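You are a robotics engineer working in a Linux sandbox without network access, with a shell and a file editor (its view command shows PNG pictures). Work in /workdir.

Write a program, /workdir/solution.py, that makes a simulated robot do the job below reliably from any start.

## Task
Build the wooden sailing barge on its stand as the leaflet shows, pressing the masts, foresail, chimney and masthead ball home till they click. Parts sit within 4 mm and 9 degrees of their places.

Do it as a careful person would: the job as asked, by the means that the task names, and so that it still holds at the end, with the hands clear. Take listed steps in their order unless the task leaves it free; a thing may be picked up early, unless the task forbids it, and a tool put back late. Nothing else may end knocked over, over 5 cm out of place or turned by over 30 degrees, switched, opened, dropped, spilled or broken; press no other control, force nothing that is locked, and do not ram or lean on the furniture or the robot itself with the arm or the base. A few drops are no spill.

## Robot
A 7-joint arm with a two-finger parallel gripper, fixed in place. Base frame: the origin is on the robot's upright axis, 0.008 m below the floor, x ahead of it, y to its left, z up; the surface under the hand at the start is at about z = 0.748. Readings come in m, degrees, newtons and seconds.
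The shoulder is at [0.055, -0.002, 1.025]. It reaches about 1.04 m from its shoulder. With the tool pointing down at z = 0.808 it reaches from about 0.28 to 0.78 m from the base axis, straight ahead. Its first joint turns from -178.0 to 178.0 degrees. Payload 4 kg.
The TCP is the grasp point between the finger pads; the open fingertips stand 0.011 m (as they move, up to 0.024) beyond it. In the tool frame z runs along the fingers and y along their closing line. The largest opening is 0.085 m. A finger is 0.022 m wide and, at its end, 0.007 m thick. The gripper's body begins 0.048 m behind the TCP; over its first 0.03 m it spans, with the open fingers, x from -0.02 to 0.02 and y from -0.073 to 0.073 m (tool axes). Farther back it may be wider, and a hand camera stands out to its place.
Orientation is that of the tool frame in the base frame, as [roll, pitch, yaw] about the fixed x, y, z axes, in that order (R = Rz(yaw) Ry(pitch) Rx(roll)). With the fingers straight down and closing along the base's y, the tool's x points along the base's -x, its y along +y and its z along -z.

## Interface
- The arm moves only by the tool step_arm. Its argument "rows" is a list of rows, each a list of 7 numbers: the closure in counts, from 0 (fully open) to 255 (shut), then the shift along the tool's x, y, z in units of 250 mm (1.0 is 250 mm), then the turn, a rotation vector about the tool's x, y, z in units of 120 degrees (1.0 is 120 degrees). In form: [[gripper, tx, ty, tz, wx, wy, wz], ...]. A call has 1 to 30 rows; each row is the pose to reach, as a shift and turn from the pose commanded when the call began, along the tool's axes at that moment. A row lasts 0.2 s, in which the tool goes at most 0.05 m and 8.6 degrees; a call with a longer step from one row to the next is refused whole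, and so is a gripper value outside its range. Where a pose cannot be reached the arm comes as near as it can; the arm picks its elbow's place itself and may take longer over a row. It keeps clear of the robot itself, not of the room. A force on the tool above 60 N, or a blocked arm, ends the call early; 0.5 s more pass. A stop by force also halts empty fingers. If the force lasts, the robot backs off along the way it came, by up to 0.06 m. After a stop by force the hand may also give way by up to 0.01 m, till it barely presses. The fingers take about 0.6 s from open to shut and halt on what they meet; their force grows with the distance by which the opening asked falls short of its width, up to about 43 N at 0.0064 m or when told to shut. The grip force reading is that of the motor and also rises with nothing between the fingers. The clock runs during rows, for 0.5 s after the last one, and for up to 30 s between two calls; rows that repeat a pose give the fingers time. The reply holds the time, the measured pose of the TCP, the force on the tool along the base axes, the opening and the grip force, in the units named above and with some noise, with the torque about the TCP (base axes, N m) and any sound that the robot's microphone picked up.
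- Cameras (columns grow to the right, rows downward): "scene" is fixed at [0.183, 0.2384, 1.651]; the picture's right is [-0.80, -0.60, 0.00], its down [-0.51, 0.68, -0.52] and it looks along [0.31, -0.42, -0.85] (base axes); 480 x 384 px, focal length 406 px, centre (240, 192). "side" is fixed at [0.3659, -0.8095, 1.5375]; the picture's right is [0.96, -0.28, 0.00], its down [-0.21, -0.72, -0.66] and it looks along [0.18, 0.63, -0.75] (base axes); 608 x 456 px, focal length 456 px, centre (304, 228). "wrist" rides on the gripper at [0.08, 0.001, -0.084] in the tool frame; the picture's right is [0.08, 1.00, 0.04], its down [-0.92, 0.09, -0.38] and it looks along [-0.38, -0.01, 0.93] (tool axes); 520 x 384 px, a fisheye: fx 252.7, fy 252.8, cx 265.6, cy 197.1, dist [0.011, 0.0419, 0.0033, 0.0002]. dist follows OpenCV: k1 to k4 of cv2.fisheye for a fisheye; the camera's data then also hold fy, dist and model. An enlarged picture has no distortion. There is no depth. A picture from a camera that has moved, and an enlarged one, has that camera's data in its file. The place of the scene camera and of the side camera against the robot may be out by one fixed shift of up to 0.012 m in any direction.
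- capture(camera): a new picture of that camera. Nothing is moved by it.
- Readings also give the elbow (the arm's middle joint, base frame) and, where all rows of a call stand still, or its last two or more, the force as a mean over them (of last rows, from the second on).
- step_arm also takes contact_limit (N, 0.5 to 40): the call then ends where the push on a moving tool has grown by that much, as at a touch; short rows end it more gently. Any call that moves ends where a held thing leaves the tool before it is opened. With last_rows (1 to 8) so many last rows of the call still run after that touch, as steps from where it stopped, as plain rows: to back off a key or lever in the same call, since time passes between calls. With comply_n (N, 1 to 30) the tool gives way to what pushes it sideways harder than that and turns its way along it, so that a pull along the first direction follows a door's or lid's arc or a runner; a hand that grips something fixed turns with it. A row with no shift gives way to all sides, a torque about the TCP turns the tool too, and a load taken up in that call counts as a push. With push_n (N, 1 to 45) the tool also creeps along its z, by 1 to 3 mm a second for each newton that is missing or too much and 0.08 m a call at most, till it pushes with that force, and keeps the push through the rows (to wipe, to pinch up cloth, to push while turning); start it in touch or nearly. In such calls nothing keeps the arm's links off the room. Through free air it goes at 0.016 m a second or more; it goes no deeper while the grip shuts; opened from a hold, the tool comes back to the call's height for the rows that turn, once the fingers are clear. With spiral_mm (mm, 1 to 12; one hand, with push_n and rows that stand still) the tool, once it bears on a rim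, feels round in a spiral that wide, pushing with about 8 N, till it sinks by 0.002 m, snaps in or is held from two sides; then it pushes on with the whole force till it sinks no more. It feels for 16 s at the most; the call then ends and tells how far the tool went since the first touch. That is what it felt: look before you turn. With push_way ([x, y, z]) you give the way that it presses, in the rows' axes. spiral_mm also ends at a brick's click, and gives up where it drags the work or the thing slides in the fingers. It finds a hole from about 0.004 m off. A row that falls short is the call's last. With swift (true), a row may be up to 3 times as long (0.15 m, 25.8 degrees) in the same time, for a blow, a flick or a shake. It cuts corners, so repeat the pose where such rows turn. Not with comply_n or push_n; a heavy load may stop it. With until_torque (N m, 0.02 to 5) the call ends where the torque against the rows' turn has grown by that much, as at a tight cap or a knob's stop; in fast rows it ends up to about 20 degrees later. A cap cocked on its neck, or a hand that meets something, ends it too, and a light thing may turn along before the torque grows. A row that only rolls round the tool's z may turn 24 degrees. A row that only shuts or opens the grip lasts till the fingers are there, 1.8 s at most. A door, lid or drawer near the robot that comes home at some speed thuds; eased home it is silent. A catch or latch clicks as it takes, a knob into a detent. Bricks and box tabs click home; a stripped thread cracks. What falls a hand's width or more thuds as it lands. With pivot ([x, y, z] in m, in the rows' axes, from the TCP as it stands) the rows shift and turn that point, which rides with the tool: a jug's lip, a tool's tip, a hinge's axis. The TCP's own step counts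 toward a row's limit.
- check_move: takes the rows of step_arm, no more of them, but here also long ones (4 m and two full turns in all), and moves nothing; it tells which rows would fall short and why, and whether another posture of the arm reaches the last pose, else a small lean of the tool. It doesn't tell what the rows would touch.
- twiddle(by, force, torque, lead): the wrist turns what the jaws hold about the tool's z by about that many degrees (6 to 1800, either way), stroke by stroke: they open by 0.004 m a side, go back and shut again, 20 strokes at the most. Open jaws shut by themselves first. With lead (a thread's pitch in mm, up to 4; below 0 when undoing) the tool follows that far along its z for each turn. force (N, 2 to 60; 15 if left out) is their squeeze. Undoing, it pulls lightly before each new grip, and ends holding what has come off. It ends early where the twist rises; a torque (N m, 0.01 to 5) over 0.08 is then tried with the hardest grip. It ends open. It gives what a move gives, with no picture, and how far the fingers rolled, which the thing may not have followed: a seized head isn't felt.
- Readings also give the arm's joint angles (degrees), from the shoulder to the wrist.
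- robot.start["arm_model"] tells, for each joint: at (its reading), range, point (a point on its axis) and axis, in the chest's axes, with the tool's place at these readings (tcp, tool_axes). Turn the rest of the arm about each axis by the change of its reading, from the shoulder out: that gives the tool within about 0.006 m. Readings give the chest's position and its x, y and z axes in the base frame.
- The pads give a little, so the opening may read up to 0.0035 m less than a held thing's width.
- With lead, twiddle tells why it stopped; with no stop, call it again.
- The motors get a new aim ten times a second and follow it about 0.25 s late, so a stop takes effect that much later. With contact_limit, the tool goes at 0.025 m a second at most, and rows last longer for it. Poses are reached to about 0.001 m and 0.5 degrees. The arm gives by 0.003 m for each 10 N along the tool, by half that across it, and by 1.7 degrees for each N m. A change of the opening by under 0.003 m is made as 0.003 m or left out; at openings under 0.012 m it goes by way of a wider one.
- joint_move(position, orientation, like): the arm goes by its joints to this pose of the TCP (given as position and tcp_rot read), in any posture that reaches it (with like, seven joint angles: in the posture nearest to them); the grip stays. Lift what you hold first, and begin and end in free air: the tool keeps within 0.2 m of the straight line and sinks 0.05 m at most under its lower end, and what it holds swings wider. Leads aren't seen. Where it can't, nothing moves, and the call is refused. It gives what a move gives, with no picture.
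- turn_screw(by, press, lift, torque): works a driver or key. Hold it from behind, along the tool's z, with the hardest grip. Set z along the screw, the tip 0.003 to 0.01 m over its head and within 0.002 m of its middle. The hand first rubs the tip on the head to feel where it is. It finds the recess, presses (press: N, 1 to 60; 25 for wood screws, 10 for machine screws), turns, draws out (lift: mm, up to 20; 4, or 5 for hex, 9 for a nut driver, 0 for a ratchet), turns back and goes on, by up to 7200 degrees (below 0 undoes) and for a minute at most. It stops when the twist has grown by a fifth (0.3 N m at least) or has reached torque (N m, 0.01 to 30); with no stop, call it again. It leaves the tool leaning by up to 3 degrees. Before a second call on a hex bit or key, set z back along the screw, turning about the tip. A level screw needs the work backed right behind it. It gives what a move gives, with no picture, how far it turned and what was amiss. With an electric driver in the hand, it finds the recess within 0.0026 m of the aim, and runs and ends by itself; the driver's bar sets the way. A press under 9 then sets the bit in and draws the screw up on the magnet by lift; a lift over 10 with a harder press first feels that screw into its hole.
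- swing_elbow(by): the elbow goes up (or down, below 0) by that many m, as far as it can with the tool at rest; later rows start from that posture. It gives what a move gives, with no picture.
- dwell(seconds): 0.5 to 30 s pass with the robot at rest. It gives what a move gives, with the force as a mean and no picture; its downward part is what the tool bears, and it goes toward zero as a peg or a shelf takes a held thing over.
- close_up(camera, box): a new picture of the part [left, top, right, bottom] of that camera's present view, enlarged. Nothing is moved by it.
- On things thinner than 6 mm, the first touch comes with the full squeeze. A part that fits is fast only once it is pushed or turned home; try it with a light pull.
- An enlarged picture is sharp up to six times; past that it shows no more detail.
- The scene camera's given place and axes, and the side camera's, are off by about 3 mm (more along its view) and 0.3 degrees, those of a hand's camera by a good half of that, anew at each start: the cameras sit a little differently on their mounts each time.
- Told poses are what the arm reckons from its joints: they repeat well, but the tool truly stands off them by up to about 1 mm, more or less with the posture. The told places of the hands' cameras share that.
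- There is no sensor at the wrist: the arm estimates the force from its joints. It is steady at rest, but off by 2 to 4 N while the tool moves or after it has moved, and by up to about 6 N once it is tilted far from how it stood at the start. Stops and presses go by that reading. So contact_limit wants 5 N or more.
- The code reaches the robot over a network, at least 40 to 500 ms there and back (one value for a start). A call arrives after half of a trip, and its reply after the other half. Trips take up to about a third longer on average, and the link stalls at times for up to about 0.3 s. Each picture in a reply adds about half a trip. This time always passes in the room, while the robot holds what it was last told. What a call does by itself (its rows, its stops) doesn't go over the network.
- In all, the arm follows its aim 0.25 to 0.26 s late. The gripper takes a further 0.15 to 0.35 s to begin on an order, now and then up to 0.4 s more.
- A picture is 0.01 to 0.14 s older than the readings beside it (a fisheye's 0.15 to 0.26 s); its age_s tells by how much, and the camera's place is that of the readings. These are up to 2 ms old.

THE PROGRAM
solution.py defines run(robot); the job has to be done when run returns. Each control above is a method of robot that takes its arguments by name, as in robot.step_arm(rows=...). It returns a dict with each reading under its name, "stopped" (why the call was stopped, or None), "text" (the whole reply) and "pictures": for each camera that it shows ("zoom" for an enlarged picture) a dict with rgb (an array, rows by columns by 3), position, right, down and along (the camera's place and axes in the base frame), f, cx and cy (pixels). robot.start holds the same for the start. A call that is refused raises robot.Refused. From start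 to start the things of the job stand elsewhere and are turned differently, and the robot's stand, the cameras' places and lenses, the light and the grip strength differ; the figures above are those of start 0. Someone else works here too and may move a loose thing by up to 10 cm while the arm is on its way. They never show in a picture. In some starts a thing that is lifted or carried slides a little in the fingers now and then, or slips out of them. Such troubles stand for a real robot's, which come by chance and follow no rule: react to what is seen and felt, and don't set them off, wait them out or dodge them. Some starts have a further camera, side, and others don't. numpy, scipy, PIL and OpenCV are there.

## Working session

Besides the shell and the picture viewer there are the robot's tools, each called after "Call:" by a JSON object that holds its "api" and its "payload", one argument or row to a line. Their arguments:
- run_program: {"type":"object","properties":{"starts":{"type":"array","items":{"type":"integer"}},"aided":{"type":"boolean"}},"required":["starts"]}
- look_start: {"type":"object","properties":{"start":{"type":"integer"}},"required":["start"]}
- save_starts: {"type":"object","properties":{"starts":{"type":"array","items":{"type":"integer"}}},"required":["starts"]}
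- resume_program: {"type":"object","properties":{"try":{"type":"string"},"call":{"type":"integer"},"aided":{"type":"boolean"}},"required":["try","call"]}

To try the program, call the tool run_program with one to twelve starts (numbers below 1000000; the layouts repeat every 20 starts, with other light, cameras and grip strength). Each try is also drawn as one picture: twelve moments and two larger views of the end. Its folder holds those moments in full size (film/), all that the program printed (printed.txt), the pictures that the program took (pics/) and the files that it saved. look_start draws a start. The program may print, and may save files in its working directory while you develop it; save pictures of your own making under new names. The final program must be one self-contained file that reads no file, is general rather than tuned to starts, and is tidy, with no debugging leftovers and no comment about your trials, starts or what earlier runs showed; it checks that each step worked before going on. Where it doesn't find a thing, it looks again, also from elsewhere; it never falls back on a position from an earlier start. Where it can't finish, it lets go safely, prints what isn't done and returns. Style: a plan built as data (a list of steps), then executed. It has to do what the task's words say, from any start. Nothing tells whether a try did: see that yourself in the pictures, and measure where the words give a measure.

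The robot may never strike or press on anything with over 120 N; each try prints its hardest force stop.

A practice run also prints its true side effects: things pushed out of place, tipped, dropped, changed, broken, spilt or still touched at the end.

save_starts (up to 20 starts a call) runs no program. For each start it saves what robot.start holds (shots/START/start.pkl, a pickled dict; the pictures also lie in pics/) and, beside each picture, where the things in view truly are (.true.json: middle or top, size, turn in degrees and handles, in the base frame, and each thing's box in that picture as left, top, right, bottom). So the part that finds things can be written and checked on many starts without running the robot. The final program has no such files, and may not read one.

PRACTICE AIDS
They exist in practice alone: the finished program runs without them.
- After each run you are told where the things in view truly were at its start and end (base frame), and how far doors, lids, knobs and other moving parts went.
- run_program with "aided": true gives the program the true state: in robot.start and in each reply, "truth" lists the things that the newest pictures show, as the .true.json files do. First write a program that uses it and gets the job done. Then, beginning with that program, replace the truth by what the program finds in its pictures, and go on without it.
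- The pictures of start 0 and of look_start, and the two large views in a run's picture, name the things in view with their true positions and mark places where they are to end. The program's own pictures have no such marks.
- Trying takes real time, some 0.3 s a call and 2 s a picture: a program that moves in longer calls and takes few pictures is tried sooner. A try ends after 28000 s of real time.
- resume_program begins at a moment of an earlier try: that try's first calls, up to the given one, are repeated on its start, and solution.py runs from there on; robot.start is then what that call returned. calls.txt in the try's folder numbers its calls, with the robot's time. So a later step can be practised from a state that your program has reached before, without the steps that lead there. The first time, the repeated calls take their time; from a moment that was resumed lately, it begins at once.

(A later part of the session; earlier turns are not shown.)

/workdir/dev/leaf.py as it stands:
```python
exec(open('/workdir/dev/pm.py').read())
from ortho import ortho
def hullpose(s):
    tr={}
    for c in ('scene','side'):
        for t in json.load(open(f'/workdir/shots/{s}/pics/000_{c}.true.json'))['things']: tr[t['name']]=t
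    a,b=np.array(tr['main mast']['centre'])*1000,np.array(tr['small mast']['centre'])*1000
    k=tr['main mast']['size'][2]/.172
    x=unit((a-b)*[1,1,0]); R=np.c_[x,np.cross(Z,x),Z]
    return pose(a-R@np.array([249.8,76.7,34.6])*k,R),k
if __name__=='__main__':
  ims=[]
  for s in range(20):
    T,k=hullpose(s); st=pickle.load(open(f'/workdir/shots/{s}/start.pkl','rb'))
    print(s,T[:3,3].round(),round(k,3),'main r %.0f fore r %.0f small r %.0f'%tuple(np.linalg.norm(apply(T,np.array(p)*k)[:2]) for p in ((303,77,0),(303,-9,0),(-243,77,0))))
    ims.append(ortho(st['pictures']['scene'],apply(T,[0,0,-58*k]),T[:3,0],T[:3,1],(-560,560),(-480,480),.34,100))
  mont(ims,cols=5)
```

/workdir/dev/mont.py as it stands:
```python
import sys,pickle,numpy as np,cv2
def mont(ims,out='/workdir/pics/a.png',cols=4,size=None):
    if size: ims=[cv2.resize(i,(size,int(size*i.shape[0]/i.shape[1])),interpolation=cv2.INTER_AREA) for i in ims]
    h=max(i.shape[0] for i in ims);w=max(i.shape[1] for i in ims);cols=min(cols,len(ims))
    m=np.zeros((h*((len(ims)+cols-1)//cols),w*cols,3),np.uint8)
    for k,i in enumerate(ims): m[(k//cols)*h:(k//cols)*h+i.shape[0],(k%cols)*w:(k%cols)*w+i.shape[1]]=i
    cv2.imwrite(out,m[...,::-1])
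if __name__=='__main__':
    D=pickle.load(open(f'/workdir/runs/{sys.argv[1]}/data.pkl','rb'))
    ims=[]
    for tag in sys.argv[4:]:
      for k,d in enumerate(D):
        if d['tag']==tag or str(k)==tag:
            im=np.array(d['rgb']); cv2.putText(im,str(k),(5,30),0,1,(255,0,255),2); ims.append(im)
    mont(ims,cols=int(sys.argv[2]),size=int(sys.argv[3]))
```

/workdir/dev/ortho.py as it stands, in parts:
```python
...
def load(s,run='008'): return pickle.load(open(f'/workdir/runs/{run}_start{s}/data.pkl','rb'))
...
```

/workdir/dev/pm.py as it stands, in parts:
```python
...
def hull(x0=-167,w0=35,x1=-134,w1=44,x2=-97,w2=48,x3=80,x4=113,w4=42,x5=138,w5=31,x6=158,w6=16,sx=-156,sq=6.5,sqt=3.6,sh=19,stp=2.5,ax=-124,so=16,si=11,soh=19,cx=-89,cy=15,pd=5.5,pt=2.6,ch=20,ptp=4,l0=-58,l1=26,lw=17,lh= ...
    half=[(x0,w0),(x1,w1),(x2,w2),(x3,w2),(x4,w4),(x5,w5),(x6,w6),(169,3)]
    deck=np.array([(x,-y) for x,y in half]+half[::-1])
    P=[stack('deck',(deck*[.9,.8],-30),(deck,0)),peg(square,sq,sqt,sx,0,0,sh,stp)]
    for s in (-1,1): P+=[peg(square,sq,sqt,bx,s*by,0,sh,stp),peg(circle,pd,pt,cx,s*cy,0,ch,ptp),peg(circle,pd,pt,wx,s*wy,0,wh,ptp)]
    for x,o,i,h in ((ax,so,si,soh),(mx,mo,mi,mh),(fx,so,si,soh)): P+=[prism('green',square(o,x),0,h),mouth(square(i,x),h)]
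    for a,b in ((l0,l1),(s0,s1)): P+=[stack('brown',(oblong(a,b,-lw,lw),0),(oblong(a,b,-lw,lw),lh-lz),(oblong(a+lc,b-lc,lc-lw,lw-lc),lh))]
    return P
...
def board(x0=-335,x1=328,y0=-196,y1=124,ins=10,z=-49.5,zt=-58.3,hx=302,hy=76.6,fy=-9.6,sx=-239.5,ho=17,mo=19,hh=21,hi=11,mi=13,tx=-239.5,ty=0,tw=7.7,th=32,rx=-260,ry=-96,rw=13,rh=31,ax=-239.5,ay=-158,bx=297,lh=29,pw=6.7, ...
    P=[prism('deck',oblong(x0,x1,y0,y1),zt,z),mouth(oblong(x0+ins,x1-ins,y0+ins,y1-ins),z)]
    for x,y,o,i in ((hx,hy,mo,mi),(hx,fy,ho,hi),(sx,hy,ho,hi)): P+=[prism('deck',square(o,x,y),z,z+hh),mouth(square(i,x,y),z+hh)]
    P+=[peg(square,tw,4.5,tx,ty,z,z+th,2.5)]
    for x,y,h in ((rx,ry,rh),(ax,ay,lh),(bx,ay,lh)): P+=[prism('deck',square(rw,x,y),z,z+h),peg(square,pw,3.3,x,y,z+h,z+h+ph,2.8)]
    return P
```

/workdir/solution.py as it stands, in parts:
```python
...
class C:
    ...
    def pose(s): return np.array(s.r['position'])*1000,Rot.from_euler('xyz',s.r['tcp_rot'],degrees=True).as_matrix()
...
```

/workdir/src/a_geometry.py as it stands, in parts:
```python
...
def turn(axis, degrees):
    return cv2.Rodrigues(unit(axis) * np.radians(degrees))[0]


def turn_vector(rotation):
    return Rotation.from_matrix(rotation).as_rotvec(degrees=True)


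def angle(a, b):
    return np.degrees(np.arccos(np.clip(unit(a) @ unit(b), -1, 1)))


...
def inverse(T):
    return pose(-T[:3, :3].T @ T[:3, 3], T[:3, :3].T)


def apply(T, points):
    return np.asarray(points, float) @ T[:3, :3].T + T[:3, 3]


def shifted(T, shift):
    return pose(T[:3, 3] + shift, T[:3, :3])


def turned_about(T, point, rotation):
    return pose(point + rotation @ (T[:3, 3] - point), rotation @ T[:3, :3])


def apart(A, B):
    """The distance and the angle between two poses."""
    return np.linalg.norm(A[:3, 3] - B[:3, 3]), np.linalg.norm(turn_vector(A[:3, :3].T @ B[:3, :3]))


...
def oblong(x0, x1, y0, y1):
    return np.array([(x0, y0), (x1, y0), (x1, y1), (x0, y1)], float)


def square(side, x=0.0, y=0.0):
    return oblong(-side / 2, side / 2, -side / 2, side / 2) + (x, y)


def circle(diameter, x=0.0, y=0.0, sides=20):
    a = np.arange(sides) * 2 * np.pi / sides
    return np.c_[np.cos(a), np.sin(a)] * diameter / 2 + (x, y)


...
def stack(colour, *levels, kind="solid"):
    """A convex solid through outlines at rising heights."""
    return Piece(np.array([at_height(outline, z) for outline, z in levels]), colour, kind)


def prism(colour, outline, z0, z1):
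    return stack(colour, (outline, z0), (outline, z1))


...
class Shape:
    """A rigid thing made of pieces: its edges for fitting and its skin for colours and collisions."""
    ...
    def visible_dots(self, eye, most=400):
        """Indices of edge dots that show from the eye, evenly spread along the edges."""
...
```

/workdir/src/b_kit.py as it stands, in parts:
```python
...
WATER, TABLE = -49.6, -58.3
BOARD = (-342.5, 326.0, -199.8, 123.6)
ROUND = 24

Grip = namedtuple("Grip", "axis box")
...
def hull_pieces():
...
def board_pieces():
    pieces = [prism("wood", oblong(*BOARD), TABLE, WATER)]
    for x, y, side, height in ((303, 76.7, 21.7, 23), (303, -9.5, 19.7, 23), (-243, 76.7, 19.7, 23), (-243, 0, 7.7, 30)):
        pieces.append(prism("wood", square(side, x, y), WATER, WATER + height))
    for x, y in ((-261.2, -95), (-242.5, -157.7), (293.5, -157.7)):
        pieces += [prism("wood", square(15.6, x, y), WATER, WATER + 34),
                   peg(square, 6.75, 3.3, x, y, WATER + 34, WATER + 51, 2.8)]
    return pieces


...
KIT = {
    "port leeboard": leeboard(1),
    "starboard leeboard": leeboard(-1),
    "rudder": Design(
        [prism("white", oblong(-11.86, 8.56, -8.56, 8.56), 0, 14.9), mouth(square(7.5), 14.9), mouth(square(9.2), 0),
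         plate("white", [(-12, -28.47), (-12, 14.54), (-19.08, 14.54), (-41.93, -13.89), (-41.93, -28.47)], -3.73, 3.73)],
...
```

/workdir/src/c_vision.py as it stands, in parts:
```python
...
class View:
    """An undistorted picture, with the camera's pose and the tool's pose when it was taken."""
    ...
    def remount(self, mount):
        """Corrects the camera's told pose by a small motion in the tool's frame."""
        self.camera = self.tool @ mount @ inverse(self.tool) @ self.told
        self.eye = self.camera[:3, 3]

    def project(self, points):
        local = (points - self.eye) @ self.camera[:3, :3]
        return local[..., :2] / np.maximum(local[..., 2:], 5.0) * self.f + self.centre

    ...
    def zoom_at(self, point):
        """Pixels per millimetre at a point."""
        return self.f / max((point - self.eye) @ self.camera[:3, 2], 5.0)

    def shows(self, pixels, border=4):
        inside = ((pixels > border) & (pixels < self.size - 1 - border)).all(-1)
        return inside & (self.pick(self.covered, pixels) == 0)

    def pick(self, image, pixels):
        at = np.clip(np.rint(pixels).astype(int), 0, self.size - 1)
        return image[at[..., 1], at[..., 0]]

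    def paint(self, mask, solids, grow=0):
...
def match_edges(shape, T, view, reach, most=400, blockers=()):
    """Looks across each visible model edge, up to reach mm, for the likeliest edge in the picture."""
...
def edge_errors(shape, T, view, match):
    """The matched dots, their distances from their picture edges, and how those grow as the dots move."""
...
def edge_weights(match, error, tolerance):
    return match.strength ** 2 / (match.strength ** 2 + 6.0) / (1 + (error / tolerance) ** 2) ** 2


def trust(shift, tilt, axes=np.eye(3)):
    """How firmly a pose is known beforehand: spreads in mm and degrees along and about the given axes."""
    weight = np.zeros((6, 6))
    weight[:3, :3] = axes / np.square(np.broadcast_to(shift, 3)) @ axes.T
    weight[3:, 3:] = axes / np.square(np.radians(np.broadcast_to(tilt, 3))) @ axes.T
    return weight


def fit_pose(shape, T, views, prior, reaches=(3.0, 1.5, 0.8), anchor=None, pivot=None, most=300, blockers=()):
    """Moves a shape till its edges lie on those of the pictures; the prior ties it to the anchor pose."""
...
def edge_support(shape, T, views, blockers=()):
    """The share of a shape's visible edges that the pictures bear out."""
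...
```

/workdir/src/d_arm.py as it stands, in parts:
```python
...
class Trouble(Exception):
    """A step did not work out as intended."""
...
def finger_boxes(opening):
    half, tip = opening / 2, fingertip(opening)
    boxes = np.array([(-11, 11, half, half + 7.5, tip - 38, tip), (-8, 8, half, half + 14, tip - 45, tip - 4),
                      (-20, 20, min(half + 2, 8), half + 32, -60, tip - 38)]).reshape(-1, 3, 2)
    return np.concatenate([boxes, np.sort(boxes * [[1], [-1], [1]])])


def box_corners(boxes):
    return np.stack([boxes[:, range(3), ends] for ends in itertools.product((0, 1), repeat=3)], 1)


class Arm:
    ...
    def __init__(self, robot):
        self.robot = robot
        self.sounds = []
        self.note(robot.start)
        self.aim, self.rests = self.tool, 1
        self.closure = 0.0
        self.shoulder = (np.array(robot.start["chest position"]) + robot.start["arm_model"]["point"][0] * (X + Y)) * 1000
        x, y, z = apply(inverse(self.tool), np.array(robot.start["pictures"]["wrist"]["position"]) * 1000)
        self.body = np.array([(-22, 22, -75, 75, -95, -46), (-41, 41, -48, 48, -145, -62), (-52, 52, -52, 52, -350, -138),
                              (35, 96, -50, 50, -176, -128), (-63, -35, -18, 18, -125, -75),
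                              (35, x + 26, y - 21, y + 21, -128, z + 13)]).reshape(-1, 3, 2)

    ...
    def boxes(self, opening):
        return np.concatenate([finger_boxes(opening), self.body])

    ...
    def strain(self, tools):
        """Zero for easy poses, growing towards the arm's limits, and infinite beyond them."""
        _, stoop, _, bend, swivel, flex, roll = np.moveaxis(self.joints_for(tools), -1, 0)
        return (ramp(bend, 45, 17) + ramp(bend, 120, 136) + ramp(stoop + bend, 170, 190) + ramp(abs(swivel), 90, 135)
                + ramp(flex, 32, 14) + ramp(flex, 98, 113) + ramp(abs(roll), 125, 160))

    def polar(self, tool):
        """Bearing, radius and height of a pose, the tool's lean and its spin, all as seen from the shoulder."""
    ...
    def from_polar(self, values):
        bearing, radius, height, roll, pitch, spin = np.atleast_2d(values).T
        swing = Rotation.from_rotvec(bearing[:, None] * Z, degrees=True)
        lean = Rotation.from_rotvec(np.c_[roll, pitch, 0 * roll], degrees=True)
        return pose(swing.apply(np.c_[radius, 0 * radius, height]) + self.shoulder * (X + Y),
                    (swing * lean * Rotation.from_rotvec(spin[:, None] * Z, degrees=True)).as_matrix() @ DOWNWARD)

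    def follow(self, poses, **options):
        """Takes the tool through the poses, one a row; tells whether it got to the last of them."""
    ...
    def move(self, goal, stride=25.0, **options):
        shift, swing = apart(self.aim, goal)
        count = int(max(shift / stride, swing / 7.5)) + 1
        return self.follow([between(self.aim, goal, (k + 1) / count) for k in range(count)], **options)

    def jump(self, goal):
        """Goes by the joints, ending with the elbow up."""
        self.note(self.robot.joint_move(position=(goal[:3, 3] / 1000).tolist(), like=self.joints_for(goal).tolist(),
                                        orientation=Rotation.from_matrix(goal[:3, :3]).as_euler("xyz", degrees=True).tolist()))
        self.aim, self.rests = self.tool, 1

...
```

```bash
cd /workdir && cat > src/e_bench.py <<'E'
# ---------------------------------------------------------------- what stands on the table

class Thing:
    def __init__(self, name, shape, T):
        self.name, self.shape, self.pose = name, shape, T
        self.step = None

    def middle(self):
        return apply(self.pose, self.shape.middle)


def gap(frame, boxes, points, limit=15.0):
    """The least distance from boxes, given in a frame, to a cloud of points; negative where they cut in."""
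    local = apply(inverse(frame), points)
    local = local[((local > boxes[..., 0].min(0) - limit) & (local < boxes[..., 1].max(0) + limit)).all(1)]
    beyond = np.maximum(boxes[:, None, :, 0] - local, local - boxes[:, None, :, 1])
    worst = beyond.max(2)
    near = worst < limit
    return (np.linalg.norm(np.maximum(beyond[near], 0), axis=1) + np.minimum(worst[near], 0)).min(initial=limit)


class Bench:
    """The hull with its board, and the parts whose places are known."""

    def __init__(self, T, scale):
        self.scale = scale
        self.hull = Thing("hull", Shape(hull_pieces(), scale), T)
        self.board = Thing("board", Shape(board_pieces(), scale, 3.0), T)
        self.shapes = {name: Shape(design.pieces, scale) for name, design in KIT.items()}
        self.parts = []
        self.table, self.water = self.at((0, 0, TABLE))[2], self.at((0, 0, WATER))[2]
        leaflet = [(x, 140 + 0.3 * h, TABLE + h) for x in range(-230, 265, 12) for h in range(0, 305, 12)]
        self.fixtures = np.concatenate([apply(T, self.hull.shape.cloud), apply(T, self.board.shape.dots), self.at(leaflet)])

    def at(self, points):
        return apply(self.hull.pose, np.multiply(points, self.scale))

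    def local(self, points):
        return apply(inverse(self.hull.pose), points) / self.scale

    def off_board(self, points):
        """How far points lie outside the board's outline; negative inside."""
        x, y, _ = np.moveaxis(self.local(points), -1, 0)
        return np.max([BOARD[0] - x, x - BOARD[1], BOARD[2] - y, y - BOARD[3]], 0)

    def height(self, points):
        """How high points are above the board or the table under them."""
        return points[..., 2] - np.where(self.off_board(points) < 0, self.water, self.table)

    def obstacles(self, *without):
        return np.concatenate([self.fixtures] + [apply(p.pose, p.shape.cloud) for p in self.parts if p not in without])

    def room(self, frame, boxes, points):
        return min(gap(frame, boxes, points), self.height(apply(frame, box_corners(boxes))).min())

    def loose(self, name):
        return [part for part in self.parts if part.name == name and part.step is None]


def is_water(rgb):
    hue, saturation, _ = np.moveaxis(cv2.cvtColor(np.float32(rgb) / 255, cv2.COLOR_RGB2HSV), -1, 0)
    return (hue > 160) & (hue < 215) & (saturation > 0.15)


def find_board(view, level):
    """The rough pose of the hull, from the printed water round it, and how well that water shows."""
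    cell, count = 6.0, 75
    xs, ys = np.arange(-200, 1500, cell), np.arange(-1100, 1100, cell)
    ground = np.stack([*np.meshgrid(xs, ys), np.full((len(ys), len(xs)), level)], -1)
    pixels = view.project(ground)
    seen = np.float32(view.shows(pixels) * np.where(view.pick(is_water(view.smooth), pixels), 1, -0.5))
    patch = np.stack(np.meshgrid(*[np.arange(-count, count + 1) * cell] * 2), -1)
    best = (0.0, None)
    for yaw in range(0, 360, 2):
        x, y = np.moveaxis(patch @ turn(Z, yaw)[:2, :2], -1, 0)
        outside = np.max([BOARD[0] - x, x - BOARD[1], BOARD[2] - y, y - BOARD[3]], 0) + 10
        pattern = np.float32(np.select([(abs(x) < 150) & (abs(y) < 50), outside < 0, outside < 40], [-1, 1, -1]))
        _, score, _, (column, row) = cv2.minMaxLoc(cv2.matchTemplate(seen, pattern / abs(pattern).sum(), cv2.TM_CCORR))
        if score > best[0]:
            best = score, pose(ground[row + count, column + count] - WATER * Z, turn(Z, yaw))
    return best


def place_hull(view, T):
    """Tries the hull near a rough pose, and returns where its edges fit the picture best."""
    shape, chart = Shape(hull_pieces()), EdgeChart(view, 3.0 * view.zoom_at(T[:3, 3]))
    shifts = np.array(list(itertools.product(range(-45, 46, 3), range(-45, 46, 3), [0])))
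    trials = [chart.best_shift(shape, pose(T[:3, 3] + rise * Z, turn(Z, yaw) @ T[:3, :3]), shifts, 250)
              for yaw in range(-6, 7, 2) for rise in range(-30, 31, 10)]
    fits = [fit_pose(shape, T, [view], trust(50, (0.1, 0.1, 10)), (6, 3, 1.5), most=800)
            for _, T in sorted(trials, key=lambda trial: -trial[0])[:4]]
    return max(((edge_support(shape, T, [view]), T) for T in fits), key=lambda fit: fit[0])


def measure_hull(views, T, scale, mount):
    """Fits the hull's pose, the kit's size and the hand camera's true seat to pictures from several sides."""
    camera = apply(inverse(views[0].tool), views[0].told[:3, 3])
    spread = np.r_[[50] * 3, np.radians([0.03, 0.03, 10]), 0.04, [2.0] * 3, np.radians([0.2] * 3), [0.4] * 3 * len(views)]
    slips = np.zeros((len(views), 3))
    for reaches in ((8, 4, 2, 1), (3, 1.5, 0.8)):
        shape = Shape(hull_pieces(), scale)
        alone = [fit_pose(shape, T, [view], trust(10, 0.5), reaches, most=1500) for view in views]
        matches = [match_edges(shape, fit, view, 0.6, 2000) if edge_support(shape, fit, [view]) > 0.45 else None
                   for fit, view in zip(alone, views)]
        size = scale
        for _ in range(3):
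            known = np.r_[[0] * 6, scale - 1, apply(mount, camera) - camera, np.radians(turn_vector(mount[:3, :3])), slips.ravel()]
            matrix, pull = np.diag(spread ** -2.0), known / spread ** 2
            for k, (view, match) in enumerate(zip(views, matches)):
                if match is not None:
                    points, error, slope = edge_errors(shape, pose(T[:3, 3] + slips[k], T[:3, :3] * scale / size), view, match)
                    weight = edge_weights(match, match.miss, 1.5) * min(0.3, 100 / len(error))
                    lever, axes = points - T[:3, 3], view.tool[:3, :3]
                    rows = np.c_[slope, np.cross(lever, slope), (lever * slope).sum(1), -slope @ axes,
                                 -np.cross(points - view.eye, slope) @ axes, np.kron(np.eye(len(views))[k], slope)]
                    matrix += rows.T * weight @ rows
                    pull += rows.T @ (weight * error)
            step = -np.linalg.solve(matrix, pull)
            T = pose(T[:3, 3] + step[:3], cv2.Rodrigues(step[3:6])[0] @ T[:3, :3])
            scale *= 1 + step[6]
            mount = shifted(turned_about(mount, apply(mount, camera), cv2.Rodrigues(step[10:13])[0]), step[7:10])
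            slips += step[13:].reshape(-1, 3)
            for view in views:
                view.remount(mount)
    return T, scale, mount


E
cat >> src/c_vision.py <<'E'
class EdgeChart:
    """For each of twelve directions, how near every pixel is to a picture edge that runs that way."""

    def __init__(self, view, spread):
        self.view = view
        across, down = (cv2.Sobel(view.smooth, cv2.CV_32F, *order) for order in ((1, 0), (0, 1)))
        edges = cv2.Canny(np.int16(across), np.int16(down), 18, 36, L2gradient=True) > 0
        heading = np.arctan2(2 * (across * down).sum(2), (across ** 2 - down ** 2).sum(2)) / (2 * np.pi) * 12
        self.nearness = np.array([
            np.exp(-(cv2.distanceTransform(np.uint8(~(edges & (abs((heading - k + 6) % 12 - 6) < 1.3))),
                                           cv2.DIST_L2, 3).clip(0, 99) / spread) ** 2) for k in range(12)])
        self.nearness[:, view.covered > 0] = self.nearness[:, [0, -1]] = self.nearness[:, :, [0, -1]] = 0.3

    def best_shift(self, shape, T, shifts, most=90):
        """The score and pose of the shift that brings a shape's edges nearest to the picture's."""
        view = self.view
        index = shape.visible_dots(apply(inverse(T), view.eye), most)
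        points = apply(T, shape.dots[index])
        pixels = view.project(points)
        along = view.project(points + 0.1 * shape.tangents[index] @ T[:3, :3].T) - pixels
        heading = np.rint(np.arctan2(along[:, 0], -along[:, 1]) / np.pi * 12).astype(int) % 12
        middle = points.mean(0)
        at = np.clip(np.rint(pixels + (view.project(middle + shifts) - view.project(middle))[:, None]).astype(int), 0, view.size - 1)
        scores = self.nearness[heading, at[..., 1], at[..., 0]].mean(1)
        return scores.max(), shifted(T, shifts[scores.argmax()])


E
cat > src/h_hand.py <<'E'
# ---------------------------------------------------------------- getting about and looking

class Hand(Arm):
    """The arm with its camera, moving clear of what is on the bench."""

    def __init__(self, robot):
        super().__init__(robot)
        self.lens = robot.start["pictures"]["wrist"]
        self.camera = inverse(self.tool) @ View(self.lens, self.tool).told
        self.mount = np.eye(4)
        self.bench = None
        self.held, self.hold = None, None

    def room(self, tool, points):
        room = self.bench.room(tool, self.boxes(self.opening), points)
        return min(room, self.bench.room(tool @ self.hold, self.held.shape.boxes, points)) if self.held else room

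    def leg(self, a, b, stride=42.0):
        """Poses from one polar pose to another, close enough together for a row each."""
        step = b - a
        way = np.linalg.norm([np.radians(step[0]) * max(a[1], b[1]), step[1], step[2]])
        swing = abs(step[0]) + np.linalg.norm(step[3:]) * 1.1
        return self.from_polar(np.linspace(a, b, int(max(way, swing * 5.2) / stride) + 2))

    def route(self, goal):
        """A low path to the goal that stays in reach and clear of everything, or None."""
        points = self.bench.obstacles(self.held)
        ends = self.polar(self.aim), self.polar(goal)
        needs = [min(10.0, self.room(T, points) - 0.7) for T in (self.aim, goal)]

        def passable(a, b, need):
            poses = self.leg(a, b, 14.0)
            stuck = np.isinf(self.strain(poses))
            return (not stuck[stuck.argmin() if a is ends[0] else 0:].any()
                    and all(self.room(T, points) > need for T in poses[1:]))

        for rise, draw_in, lean in sorted(itertools.product((0, 25, 55, 90, 140, 200, 270), (0, 70, 180), (1, 0.5, 0)),
                                          key=lambda way: way[0] + 0.7 * way[1] + 150 * (1 - way[2])):
            top = max(ends[0][2], ends[1][2]) + rise
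            a, b = (np.r_[end[0], end[1] + np.clip(480 - end[1], -draw_in, draw_in), top, end[3:5] * lean, end[5]] for end in ends)
            if (passable(ends[0], a, needs[0]) and passable(b, ends[1], needs[1])
                    and passable(a, b, 10.0 if rise else max(5.0, min(needs)))):
                return np.concatenate([self.leg(p, q)[1:] for p, q in ((ends[0], a), (a, b), (b, ends[1]))])
        return None

    def travel(self, goal):
        for _ in range(3):
            path = self.route(goal)
            if path is None:
                break
            if self.follow(path):
                return
            self.unwind()
        raise Trouble("there is no clear way for the arm")

    def unwind(self):
        """Rises into free air and brings the elbow back up."""
        bearing, _, _, _, _, spin = self.polar(self.aim)
        self.move(shifted(self.aim, np.clip(self.bench.table + 280 - self.aim[2, 3], 0, 80) * Z))
        high = self.from_polar([bearing, 400, self.bench.table + 300, 0, 0, np.clip(spin, -90, 90)])[0]
        self.move(pose(high[:3, 3], self.aim[:3, :3]))
        self.jump(high)

    def zoom(self, point, half):
        """An enlarged picture that shows half mm to each side of a point."""
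        local = apply(inverse(self.tool @ self.camera), point)
        flat = (local[:2] + half * np.array([(-1, 0), (1, 0), (0, -1), (0, 1)])) / local[2]
        bent = cv2.fisheye.distortPoints(flat[None], np.eye(3), np.array(self.lens["dist"], float))[0]
        pixels = np.clip(bent * self.lens["f"] + (self.lens["cx"], self.lens["cy"]), 0, np.shape(self.lens["rgb"])[1::-1])
        reply = self.robot.close_up(camera="wrist", box=np.r_[pixels.min(0), pixels.max(0)].tolist())
        view = View(reply["pictures"]["zoom"], self.tool, self.mount)
        view.paint(view.covered, apply(self.tool, box_corners(finger_boxes(self.opening))), 1 + view.f / 200)
        return view

    def look(self, point, half, distance, sight=-Z, spin=None):
        """Brings the camera to look at a point, as nearly along the wished line of sight as the arm allows."""
        bearing = self.polar(pose(point, DOWNWARD))[0]
        spin = self.polar(self.aim)[5] if spin is None else spin
        turns = np.array(list(itertools.product([bearing], [0], [0], (-25, 0, 25), range(-60, 21, 10), range(-120, 121, 30))))
        options = []
        for slant in (10, 20):
            tools = self.from_polar(turns)
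            ray = turn(Y, -slant) @ Z
            tools[:, :3, 3] = point - tools[:, :3, :3] @ (self.camera[:3, 3] + distance * ray)
            costs = self.strain(tools) + angle(tools[:, :3, :3] @ ray, sight) / 15 + abs(turns[:, 5] - spin) / 90
            options += zip(costs, tools)
        points = self.bench.obstacles(self.held)
        for cost, tool in sorted(options, key=lambda option: option[0])[:60]:
            if np.isfinite(cost) and self.room(tool, points) > 12 and self.route(tool) is not None:
                self.travel(tool)
                return self.zoom(point, half)
        raise Trouble("the camera cannot get there")


E
cat > src/i_survey.py <<'E'
# ---------------------------------------------------------------- finding the hull

# Place along the hull, line of sight in the hull's axes, and spin of the hand.
HULL_VIEWS = [(90, (0.6, 0.3, -1), 90), (-90, (-0.3, 0.3, -1), 90), (0, (0, 0.8, -1), 0), (30, (0, 0, -1), 0),
              (-90, (-0.6, 0.3, -1), -90), (90, (0.3, 0.3, -1), -90)]


def find_hull(hand):
    """Finds the board in a fixed camera, then measures the hull closely with the hand's camera."""
    hand.jump(hand.from_polar(np.r_[hand.polar(hand.aim)[:3], 0, 0, 0])[0])
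    level = hand.shoulder[2] - 275
    cameras = [name for name in ("scene", "side") if name in hand.robot.start["pictures"]]
    for bearing, camera in itertools.product((None, 70, -70), cameras):
        if bearing is not None:
            hand.jump(hand.from_polar([bearing, 350, level + 330, 0, 0, 0])[0])
        score, T = find_board(View(hand.robot.capture(camera=camera)["pictures"][camera], np.eye(4)), level)
        if score < 0.25:
            continue
        hand.bench = Bench(shifted(T, 20 * Z), 1.0)
        views = [hand.look(T[:3, 3], 190, 380, spin=0)]
        support, T = place_hull(views[0], T)
        if support > 0.45:
            break
    else:
        raise Trouble("the hull is not to be seen")
    hand.bench, scale = Bench(T, 1.0), 1.0
    hand.bench.expect_masts()
    for x, sight, spin in HULL_VIEWS:
        views.append(hand.look(apply(T, (x, 0, 0)), 85, 230, T[:3, :3] @ sight, spin))
        if len(views) in (2, len(HULL_VIEWS) + 1):
            T, scale, hand.mount = measure_hull(views, T, scale, hand.mount)
    hand.bench = Bench(T, scale)
    hand.bench.expect_masts()


E
python3 - <<'E'
s=open('/workdir/src/e_bench.py').read()
s=s.replace('''    def loose(self''','''    def expect_masts(self):
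        """Till they have been seen, the masts are taken to stand in the board's holders."""
        for name, (x, y, _) in HOLDERS.items():
            self.parts.append(Thing(name, self.shapes[name], pose(self.at((x, y, WATER)), self.hull.pose[:3, :3])))

    def loose(self''')
open('/workdir/src/e_bench.py','w').write(s)
s=open('/workdir/src/b_kit.py').read()
s=s.replace('''ROUND = 24
''','''HOLDERS = {"main mast": (303, 76.7, 21.7), "foresail": (303, -9.5, 19.7), "small mast": (-243, 76.7, 19.7)}
ROUND = 24
''')
s=s.replace('''    pieces = [prism("wood", oblong(*BOARD), TABLE, WATER)]
    for x, y, side, height in ((303, 76.7, 21.7, 23), (303, -9.5, 19.7, 23), (-243, 76.7, 19.7, 23), (-243, 0, 7.7, 30)):
        pieces.append(prism("wood", square(side, x, y), WATER, WATER + height))
''','''    pieces = [prism("wood", oblong(*BOARD), TABLE, WATER), prism("wood", square(7.7, -243), WATER, WATER + 30)]
    pieces += [prism("wood", square(side, x, y), WATER, WATER + 23) for x, y, side in HOLDERS.values()]
''')
open('/workdir/src/b_kit.py','w').write(s)
E
cat > dev/rec.py <<'E'


# ---------------------------------------------------------------- DEV: recorder
import pickle as _pk, time as _time, traceback as _tb
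_LOG = []
def LOG(*a):
    if not _LOG: _LOG.append(open('log.txt', 'w'))
    with np.printoptions(precision=2, suppress=True, linewidth=200):
        print(*[('%.2f' % x if isinstance(x, (float, np.floating)) else x) for x in a], file=_LOG[0], flush=True)
class Rec:
    def __init__(s, robot):
        s._r = robot; s.start = robot.start; s.Refused = robot.Refused; s.n = 0
        s.f = open('rec.pkl', 'wb'); s.dump('start', {}, robot.start)
    def dump(s, name, kw, r):
        r = dict(r)
        if 'pictures' in r:
            r['pictures'] = {k: dict(v, rgb=cv2.imencode('.png', np.asarray(v['rgb']), [cv2.IMWRITE_PNG_COMPRESSION, 1])[1]) for k, v in r['pictures'].items()}
        _pk.dump((name, kw, r), s.f); s.f.flush()
    def __getattr__(s, name):
        def call(**kw):
            try: r = getattr(s._r, name)(**kw)
            except s.Refused as e:
                LOG('REFUSED', name, e); raise
            s.n += 1; s.dump(name, kw, r)
            extra = [l for l in r['text'].split('\n') if l.split(':')[0] not in ('t', 'position', 'tcp_rot', 'force', 'torque', 'opening', 'gripper_force', 'joint angles', 'elbow', 'chest position', 'chest axes', "joints allow a turn about the tool's z of")]
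            if 'position' in r: LOG('  #%d' % s.n, name, len(kw.get('rows', ())), {k: v for k, v in kw.items() if k not in ('rows', 'like', 'position', 'orientation', 'push_way')} or '', 't', r['t'], np.array(r['position']) * 1000, 'F', r['force'], 'op %.1f' % (r['opening'] * 1000), 'j', [round(j) for j in r['joint angles']], *extra)
            else: LOG('  #%d' % s.n, name)
            return r
        return call
_run = run
def run(robot):
    t = _time.time(); c = _time.process_time(); rec = Rec(robot)
    try: _run(rec)
    except Exception: print(_tb.format_exc()[-900:]); LOG(_tb.format_exc())
    print('calls', rec.n, 'real %.0f cpu %.0f' % (_time.time() - t, _time.process_time() - c))
E
cat > dev/x_survey.py <<'E'
def run(robot):
    hand = Hand(robot)
    find_hull(hand)
    b = hand.bench
    LOG(b.hull.pose, b.scale, hand.mount)
    views = []
    for row, y in enumerate((70, -130, -330)):
        for x in (-380, -190, 0, 190, 380)[::1 if row % 2 else -1]:
            try: views.append(hand.look(b.at((x, y, TABLE)), 135, 360, spin=0))
            except Trouble as e: print(x, y, e)
    _pk.dump((b.hull.pose, b.scale, hand.mount), open('cal.pkl', 'wb'))
E
cat src/*.py dev/x_survey.py dev/rec.py > solution.py
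cat > dev/lib.py <<'E'
import glob,pickle,json,sys,os,time
os.environ['OPENBLAS_NUM_THREADS']='1'
for _f in sorted(glob.glob('/workdir/src/*.py')): exec(compile(open(_f).read(),_f,'exec'))
sys.path.insert(0,'/workdir/dev')
from mont import mont
np.set_printoptions(precision=2,suppress=True,linewidth=200)
def draw(shape,T,v,im=None,col=(255,0,255),most=900,r=10):
    im=v.rgb.copy() if im is None else im
    i=shape.visible_dots(apply(inverse(T),v.eye),most)
    for u in v.project(apply(T,shape.dots[i])): cv2.circle(im,tuple(int(x) for x in np.rint(np.clip(u,-1e4,1e4)*16)),r,col,-1,cv2.LINE_AA,4)
    return im
def loadrec(folder):
    out=[]; f=open(folder+'/rec.pkl','rb')
    while True:
        try: out.append(pickle.load(f))
        except Exception: return out
def pic(p): return dict(p,rgb=cv2.imdecode(p['rgb'],1)) if p['rgb'].ndim<3 else p
def toolof(r): return pose(np.array(r['position'])*1000,Rotation.from_euler('xyz',r['tcp_rot'],degrees=True).as_matrix())
def recviews(rec,mount=np.eye(4),which=None):
    V={}
    for n,(name,kw,r) in enumerate(rec):
        if 'position' in r: tool=toolof(r); op=r['opening']*1000
        if name=='close_up' and (which is None or n in which):
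            v=V[n]=View(pic(r['pictures']['zoom']),tool,mount); v.truth=r.get('truth'); v.n=n
            v.paint(v.covered,apply(tool,box_corners(finger_boxes(op))),1+v.f/200)
    return V
E
cat > dev/t_board.py <<'E'
exec(open('/workdir/dev/lib.py').read())
src=open('/workdir/dev/leaf.py').read(); exec(src[src.index('def hullpose'):src.index("if __name__")])
for s in range(0,40):
    st=pickle.load(open(f'/workdir/shots/{s}/start.pkl','rb')); T,k=hullpose(s)
    t=time.time(); out=[]
    for c in ('scene','side'):
        sc,F=find_board(View(st['pictures'][c],np.eye(4)),750); out+=['%.2f'%sc,np.array(apart(T,F)).round()]
    h=Hand(type('R',(),dict(start=st)))
    print(s,*out,'%.1f'%(time.time()-t),st['chest position'],h.camera[:3,3],h.camera[:3,2],h.polar(h.tool)[:3].round())
E
python3 dev/t_board.py
```

```text
0 0.57 [18.  1.] 0.53 [11.  1.] 0.5 [0.0, -0.0, 1.0248] [ 80.5   2.  -84.2] [-0.38 -0.01  0.93] [ -67.  433. 1058.]
1 0.53 [12.  0.] 0.49 [8. 2.] 0.5 [-0.0001, -0.0001, 1.0249] [ 78.7   6.9 -83.4] [-0.43  0.01  0.9 ] [ -24.  488. 1026.]
2 0.55 [19.  0.] 0.05 [596.  60.] 0.5 [-0.0001, -0.0, 1.0247] [ 78.2  -4.9 -84.8] [-0.49  0.    0.87] [ -21.  403. 1058.]
3 0.50 [10.  1.] 0.52 [16.  1.] 0.5 [-0.0, -0.0, 1.0248] [ 74.8    0.12 -85.5 ] [-0.51  0.03  0.86] [  22.  379. 1045.]
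4 0.45 [18.  0.] 0.53 [14.  2.] 0.5 [0.0, -0.0, 1.0247] [ 80.1   5.9 -81.7] [-0.47  0.02  0.88] [  -3.  400. 1106.]
5 0.41 [10.  0.] 0.43 [23.  0.] 0.5 [-0.0001, 0.0001, 1.0249] [ 80.75   1.35 -86.24] [-0.36  0.05  0.93] [  -7.  401. 1055.]
6 0.50 [12.  1.] 0.60 [16.  1.] 0.5 [-0.0002, 0.0001, 1.0248] [ 84.8    1.65 -85.9 ] [-0.38  0.01  0.92] [ -61.  344. 1112.]
7 0.50 [28.  1.] 0.48 [13.  1.] 0.5 [0.0, 0.0001, 1.0248] [ 75.85   6.6  -84.63] [-0.47 -0.01  0.88] [  -2.  437. 1077.]
8 0.53 [8. 0.] 0.56 [18.  0.] 0.5 [-0.0001, -0.0, 1.0248] [ 81.61   3.3  -84.19] [-0.38 -0.03  0.92] [  25.  405. 1085.]
9 0.43 [30.  1.] 0.42 [18.  1.] 0.5 [0.0001, 0.0001, 1.0247] [ 82.2   3.6 -84.3] [-0.37 -0.    0.93] [ -41.  496. 1074.]
10 0.47 [28.  0.] 0.51 [27.  0.] 0.5 [0.0001, -0.0001, 1.0249] [ 80.3  -3.6 -86.2] [-0.39  0.05  0.92] [ -66.  462. 1014.]
11 0.53 [20.  0.] 0.46 [15.  0.] 0.5 [-0.0001, -0.0002, 1.0249] [ 78.7   3.4 -80.6] [-0.46 -0.04  0.89] [ -38.  411. 1110.]
12 0.29 [31.  1.] 0.40 [24.  1.] 0.5 [-0.0, 0.0002, 1.0249] [ 75.6   5.9 -87. ] [-0.46 -0.06  0.88] [  18.  486. 1085.]
13 0.56 [10.  0.] 0.49 [7. 2.] 0.5 [-0.0001, -0.0, 1.0249] [ 80.2  -1.1 -81.1] [-0.5  -0.03  0.87] [  11.  401. 1057.]
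14 0.61 [13.  1.] 0.37 [5. 1.] 0.4 [-0.0, -0.0001, 1.0248] [ 81.4   0.7 -86.6] [-0.41  0.03  0.91] [ -54.  338. 1121.]
15 0.60 [21.  1.] 0.61 [19.  1.] 0.5 [-0.0, -0.0002, 1.0248] [ 83.01   5.36 -84.7 ] [-0.46 -0.04  0.89] [ -42.  375. 1038.]
16 0.40 [15.  1.] 0.37 [16.  1.] 0.5 [0.0001, 0.0, 1.0249] [ 75.96  -2.3  -81.33] [-0.49 -0.01  0.87] [ -42.  414. 1043.]
17 0.46 [26.  0.] 0.41 [30.  4.] 0.5 [0.0002, -0.0, 1.0248] [ 77.41   5.61 -86.18] [-0.5   0.05  0.87] [  -2.  400. 1046.]
18 0.57 [16.  1.] 0.47 [26.  3.] 0.5 [0.0001, 0.0, 1.0248] [ 77.91  -4.16 -85.4 ] [-0.49 -0.06  0.87] [ -19.  427. 1038.]
19 0.52 [15.  0.] 0.48 [17.  0.] 0.5 [0.0, -0.0001, 1.0248] [ 77.51  -3.66 -85.  ] [-0.37 -0.07  0.93] [  16.  388. 1110.]
20 0.52 [18.  1.] 0.52 [18.  1.] 0.5 [0.0001, 0.0, 1.0248] [ 75.4  -1.1 -80.2] [-0.45  0.02  0.9 ] [  -6.  436. 1074.]
21 0.40 [19.  0.] 0.52 [15.  0.] 0.5 [-0.0001, -0.0001, 1.025] [ 79.35   1.55 -86.44] [-0.48  0.04  0.88] [ -12.  362. 1109.]
22 0.49 [27.  2.] 0.51 [24.  2.] 0.5 [-0.0001, -0.0003, 1.0246] [ 76.6    0.83 -86.7 ] [-0.44 -0.03  0.9 ] [  30.  387. 1075.]
23 0.46 [26.  1.] 0.47 [15.  1.] 0.5 [-0.0001, 0.0, 1.0251] [ 81.61  -4.3  -83.29] [-0.51 -0.05  0.86] [ -15.  394. 1108.]
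24 0.57 [6. 0.] 0.57 [13.  0.] 0.5 [-0.0002, -0.0001, 1.0247] [ 78.55  -0.3  -85.54] [-0.41  0.    0.91] [ -29.  490. 1037.]
25 0.55 [15.  0.] 0.41 [4. 0.] 0.5 [-0.0002, 0.0, 1.0248] [ 79.69   4.54 -80.9 ] [-0.42  0.    0.91] [  22.  397. 1062.]
26 0.45 [12.  1.] 0.42 [3. 1.] 0.5 [0.0, -0.0, 1.0249] [ 74.96   6.97 -85.63] [-0.47  0.    0.88] [ -23.  404. 1074.]
27 0.47 [26.  1.] 0.45 [24.  1.] 0.4 [-0.0001, -0.0001, 1.0248] [ 78.21   6.06 -85.9 ] [-0.41  0.03  0.91] [  19.  403. 1120.]
28 0.44 [9. 0.] 0.54 [9. 0.] 0.4 [0.0, -0.0001, 1.0248] [ 80.8    2.24 -80.4 ] [-0.44  0.04  0.9 ] [  35.  493. 1032.]
29 0.52 [24.  1.] 0.50 [18.  1.] 0.4 [-0.0001, -0.0, 1.0247] [ 81.55   3.4  -86.24] [-0.44  0.02  0.9 ] [ -14.  372. 1120.]
30 0.47 [7. 0.] 0.36 [18.  0.] 0.4 [-0.0, -0.0001, 1.0248] [ 79.31   4.36 -85.6 ] [-0.5   0.03  0.87] [   2.  400. 1037.]
31 0.35 [27.  0.] 0.48 [27.  0.] 0.4 [-0.0001, -0.0001, 1.0248] [ 81.5  -2.5 -82.2] [-0.51  0.02  0.86] [ -17.  427. 1029.]
32 0.59 [20.  1.] 0.50 [25.  1.] 0.5 [0.0001, 0.0, 1.0248] [ 72.94  -1.3  -81.27] [-0.38 -0.02  0.93] [  -5.  364. 1100.]
33 0.47 [21.  0.] 0.41 [10.  0.] 0.4 [-0.0002, -0.0002, 1.0248] [ 81.6    0.65 -87.4 ] [-0.46 -0.03  0.89] [ -16.  485. 1032.]
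34 0.57 [13.  1.] 0.58 [17.  1.] 0.5 [-0.0, 0.0001, 1.0249] [ 77.55  -4.59 -83.52] [-0.48  0.01  0.88] [ -51.  447. 1050.]
35 0.60 [15.  1.] 0.49 [24.  1.] 0.5 [-0.0, -0.0, 1.0247] [ 83.9   -2.05 -85.8 ] [-0.49 -0.    0.87] [ -28.  491. 1016.]
36 0.46 [21.  1.] 0.51 [13.  1.] 0.5 [-0.0, 0.0, 1.0247] [ 80.8  -5.3 -80.8] [-0.44 -0.03  0.9 ] [  16.  402. 1109.]
37 0.45 [18.  0.] 0.55 [28.  2.] 0.5 [0.0001, -0.0002, 1.0247] [ 76.8    5.15 -86.92] [-0.49 -0.06  0.87] [  16.  401. 1128.]
38 0.46 [23.  1.] 0.53 [25.  1.] 0.5 [-0.0, 0.0002, 1.0249] [ 77.7  -2.8 -83.4] [-0.46  0.06  0.88] [ -32.  492. 1064.]
39 0.53 [21.  0.] 0.32 [14.  0.] 0.5 [0.0, -0.0002, 1.0247] [ 85.5    5.15 -87.39] [-0.43  0.05  0.9 ] [ -27.  449. 1059.]
```

Call:
{"api": "run_program", "payload": {
  "starts": [0,1,2,3],
  "aided": true
}}

```text
start 0: the program ran to its end; ended at 91 s after 46 calls; force stops 0; side effects: none; picture: runs/010_start0/film.png
truly, at the start (base frame, m): rudder middle [0.477, 0.13, 0.779], turned -7.0 degrees; leeboard middle [0.535, 0.16, 0.757], turned 54.0 degrees; leeboard middle [0.484, -0.182, 0.759], turned 7.0 degrees; deck cabin middle [0.552, -0.026, 0.773], turned 142.0 degrees; long hatch cover middle [0.504, -0.254, 0.771], turned -122.0 degrees; toy barrel middle [0.552, -0.317, 0.768], turned -142.0 degrees; toy barrel middle [0.509, -0.086, 0.768], turned 4.0 degrees; toy barrel middle [0.375, -0.384, 0.76], turned 22.0 degrees; toy barrel middle [0.377, -0.184, 0.76], turned 145.0 degrees; short hatch cover middle [0.373, -0.12, 0.762], turned -72.0 degrees; lifebuoy middle [0.503, -0.543, 0.754], turned -98.0 degrees; windlass middle [0.461, -0.335, 0.763], turned -119.0 degrees; topsail middle [0.776, -0.179, 0.771], turned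 -123.0 degrees; stove chimney middle [0.415, 0.106, 0.756], turned 18.0 degrees; small mast middle [0.746, 0.078, 0.808], turned -89.0 degrees; main mast middle [0.755, -0.441, 0.842], turned -89.0 degrees
truly, at the end (base frame, m): rudder middle [0.477, 0.13, 0.779], turned -7.0 degrees; leeboard middle [0.535, 0.16, 0.757], turned 54.0 degrees; leeboard middle [0.484, -0.182, 0.759], turned 7.0 degrees; deck cabin middle [0.552, -0.026, 0.773], turned 142.0 degrees; long hatch cover middle [0.504, -0.254, 0.771], turned -122.0 degrees; toy barrel middle [0.552, -0.317, 0.768], turned -142.0 degrees; toy barrel middle [0.509, -0.086, 0.768], turned 4.0 degrees; toy barrel middle [0.375, -0.384, 0.76], turned 22.0 degrees; toy barrel middle [0.377, -0.184, 0.76], turned 145.0 degrees; short hatch cover middle [0.373, -0.12, 0.762], turned -72.0 degrees; lifebuoy middle [0.503, -0.543, 0.754], turned -98.0 degrees; windlass middle [0.461, -0.335, 0.763], turned -119.0 degrees; topsail middle [0.776, -0.179, 0.771], turned -123.0 degrees; stove chimney middle [0.415, 0.106, 0.756], turned 18.0 degrees; small mast middle [0.746, 0.078, 0.808], turned -89.0 degrees; main mast middle [0.755, -0.441, 0.842], turned -89.0 degrees
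calls 46 real 82 cpu 4

start 1: the program ran to its end; ended at 78 s after 46 calls; force stops 0; side effects: none; picture: runs/010_start1/film.png
truly, at the start (base frame, m): rudder middle [0.602, 0.03, 0.774], turned 71.0 degrees; leeboard middle [0.521, 0.066, 0.757], turned -140.0 degrees; leeboard middle [0.59, -0.308, 0.76], turned 159.0 degrees; deck cabin middle [0.576, 0.19, 0.767], turned 114.0 degrees; long hatch cover middle [0.61, -0.076, 0.766], turned -134.0 degrees; toy barrel middle [0.51, -0.173, 0.754], turned 60.0 degrees; toy barrel middle [0.609, -0.243, 0.763], turned 174.0 degrees; toy barrel middle [0.409, -0.21, 0.754], turned -115.0 degrees; toy barrel middle [0.459, -0.108, 0.754], turned 104.0 degrees; short hatch cover middle [0.535, -0.245, 0.765], turned 39.0 degrees; lifebuoy middle [0.603, -0.382, 0.757], turned -87.0 degrees; windlass middle [0.509, -0.345, 0.758], turned 93.0 degrees; topsail middle [0.725, 0.126, 0.766], turned -161.0 degrees; stove chimney middle [0.524, 0.211, 0.75], turned -91.0 degrees; small mast middle [0.824, 0.167, 0.803], turned -92.0 degrees; main mast middle [0.801, -0.363, 0.838], turned -92.0 degrees
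truly, at the end (base frame, m): rudder middle [0.602, 0.03, 0.774], turned 71.0 degrees; leeboard middle [0.521, 0.066, 0.757], turned -140.0 degrees; leeboard middle [0.59, -0.308, 0.76], turned 159.0 degrees; deck cabin middle [0.576, 0.19, 0.767], turned 114.0 degrees; long hatch cover middle [0.61, -0.076, 0.766], turned -134.0 degrees; toy barrel middle [0.51, -0.173, 0.754], turned 60.0 degrees; toy barrel middle [0.609, -0.243, 0.763], turned 174.0 degrees; toy barrel middle [0.409, -0.21, 0.754], turned -115.0 degrees; toy barrel middle [0.459, -0.108, 0.754], turned 104.0 degrees; short hatch cover middle [0.535, -0.245, 0.765], turned 39.0 degrees; lifebuoy middle [0.603, -0.382, 0.757], turned -87.0 degrees; windlass middle [0.509, -0.345, 0.758], turned 93.0 degrees; topsail middle [0.725, 0.126, 0.766], turned -161.0 degrees; stove chimney middle [0.524, 0.211, 0.75], turned -91.0 degrees; small mast middle [0.824, 0.167, 0.803], turned -92.0 degrees; main mast middle [0.801, -0.363, 0.838], turned -92.0 degrees
calls 46 real 72 cpu 4

start 2: the program ran to its end; ended at 76 s after 46 calls; force stops 0; side effects: none; picture: runs/010_start2/film.png
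truly, at the start (base frame, m): rudder middle [0.4, 0.256, 0.76], turned -86.0 degrees; leeboard middle [0.44, 0.221, 0.755], turned 97.0 degrees; leeboard middle [0.438, -0.289, 0.747], turned 106.0 degrees; deck cabin middle [0.483, 0.37, 0.754], turned 156.0 degrees; long hatch cover middle [0.445, 0.057, 0.761], turned 81.0 degrees; toy barrel middle [0.354, -0.06, 0.75], turned -6.0 degrees; toy barrel middle [0.422, -0.177, 0.747], turned -102.0 degrees; toy barrel middle [0.375, -0.181, 0.75], turned 167.0 degrees; toy barrel middle [0.374, 0.015, 0.75], turned 127.0 degrees; short hatch cover middle [0.427, -0.104, 0.757], turned -137.0 degrees; lifebuoy middle [0.365, 0.106, 0.743], turned 98.0 degrees; windlass middle [0.479, -0.355, 0.748], turned -60.0 degrees; topsail middle [0.737, 0.05, 0.76], turned -107.0 degrees; stove chimney middle [0.381, 0.191, 0.746], turned 40.0 degrees; small mast middle [0.702, 0.27, 0.797], turned -88.0 degrees; main mast middle [0.718, -0.241, 0.83], turned -88.0 degrees
truly, at the end (base frame, m): rudder middle [0.4, 0.256, 0.76], turned -86.0 degrees; leeboard middle [0.44, 0.221, 0.755], turned 97.0 degrees; leeboard middle [0.438, -0.289, 0.747], turned 106.0 degrees; deck cabin middle [0.483, 0.37, 0.754], turned 156.0 degrees; long hatch cover middle [0.445, 0.057, 0.761], turned 81.0 degrees; toy barrel middle [0.354, -0.06, 0.75], turned -6.0 degrees; toy barrel middle [0.422, -0.177, 0.747], turned -102.0 degrees; toy barrel middle [0.375, -0.181, 0.75], turned 167.0 degrees; toy barrel middle [0.374, 0.015, 0.75], turned 127.0 degrees; short hatch cover middle [0.427, -0.104, 0.757], turned -137.0 degrees; lifebuoy middle [0.365, 0.106, 0.743], turned 98.0 degrees; windlass middle [0.479, -0.355, 0.748],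 turned -60.0 degrees; topsail middle [0.737, 0.05, 0.76], turned -107.0 degrees; stove chimney middle [0.381, 0.191, 0.746], turned 40.0 degrees; small mast middle [0.702, 0.27, 0.797], turned -88.0 degrees; main mast middle [0.718, -0.241, 0.83], turned -88.0 degrees
calls 46 real 73 cpu 4

start 3: the program ran to its end; ended at 74 s after 46 calls; force stops 0; side effects: none; picture: runs/010_start3/film.png
truly, at the start (base frame, m): rudder middle [0.483, 0.179, 0.766], turned 77.0 degrees; leeboard middle [0.514, 0.315, 0.749], turned 55.0 degrees; leeboard middle [0.517, -0.371, 0.753], turned -35.0 degrees; deck cabin middle [0.562, 0.122, 0.768], turned -51.0 degrees; long hatch cover middle [0.477, 0.061, 0.763], turned 155.0 degrees; toy barrel middle [0.459, -0.02, 0.755], turned -35.0 degrees; toy barrel middle [0.604, -0.195, 0.764], turned 12.0 degrees; toy barrel middle [0.501, -0.025, 0.755], turned -66.0 degrees; toy barrel middle [0.656, -0.122, 0.764], turned -159.0 degrees; short hatch cover middle [0.64, -0.231, 0.766], turned 112.0 degrees; lifebuoy middle [0.435, -0.078, 0.749], turned 104.0 degrees; windlass middle [0.583, 0.013, 0.762], turned 2.0 degrees; topsail middle [0.645, 0.211, 0.766], turned -81.0 degrees; stove chimney middle [0.538, 0.224, 0.76], turned -19.0 degrees; small mast middle [0.794, 0.258, 0.803], turned -89.0 degrees; main mast middle [0.801, -0.258, 0.837], turned -89.0 degrees
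truly, at the end (base frame, m): rudder middle [0.483, 0.179, 0.766], turned 77.0 degrees; leeboard middle [0.514, 0.315, 0.749], turned 55.0 degrees; leeboard middle [0.517, -0.371, 0.753], turned -35.0 degrees; deck cabin middle [0.562, 0.122, 0.768], turned -51.0 degrees; long hatch cover middle [0.477, 0.061, 0.763], turned 155.0 degrees; toy barrel middle [0.459, -0.02, 0.755], turned -35.0 degrees; toy barrel middle [0.604, -0.195, 0.764], turned 12.0 degrees; toy barrel middle [0.501, -0.025, 0.755], turned -66.0 degrees; toy barrel middle [0.656, -0.122, 0.764], turned -159.0 degrees; short hatch cover middle [0.64, -0.231, 0.766], turned 112.0 degrees; lifebuoy middle [0.435, -0.078, 0.749], turned 104.0 degrees; windlass middle [0.583, 0.013, 0.762], turned 2.0 degrees; topsail middle [0.645, 0.211, 0.766], turned -81.0 degrees; stove chimney middle [0.538, 0.224, 0.76], turned -19.0 degrees; small mast middle [0.794, 0.258, 0.803], turned -89.0 degrees; main mast middle [0.801, -0.258, 0.837], turned -89.0 degrees
calls 46 real 72 cpu 4
```

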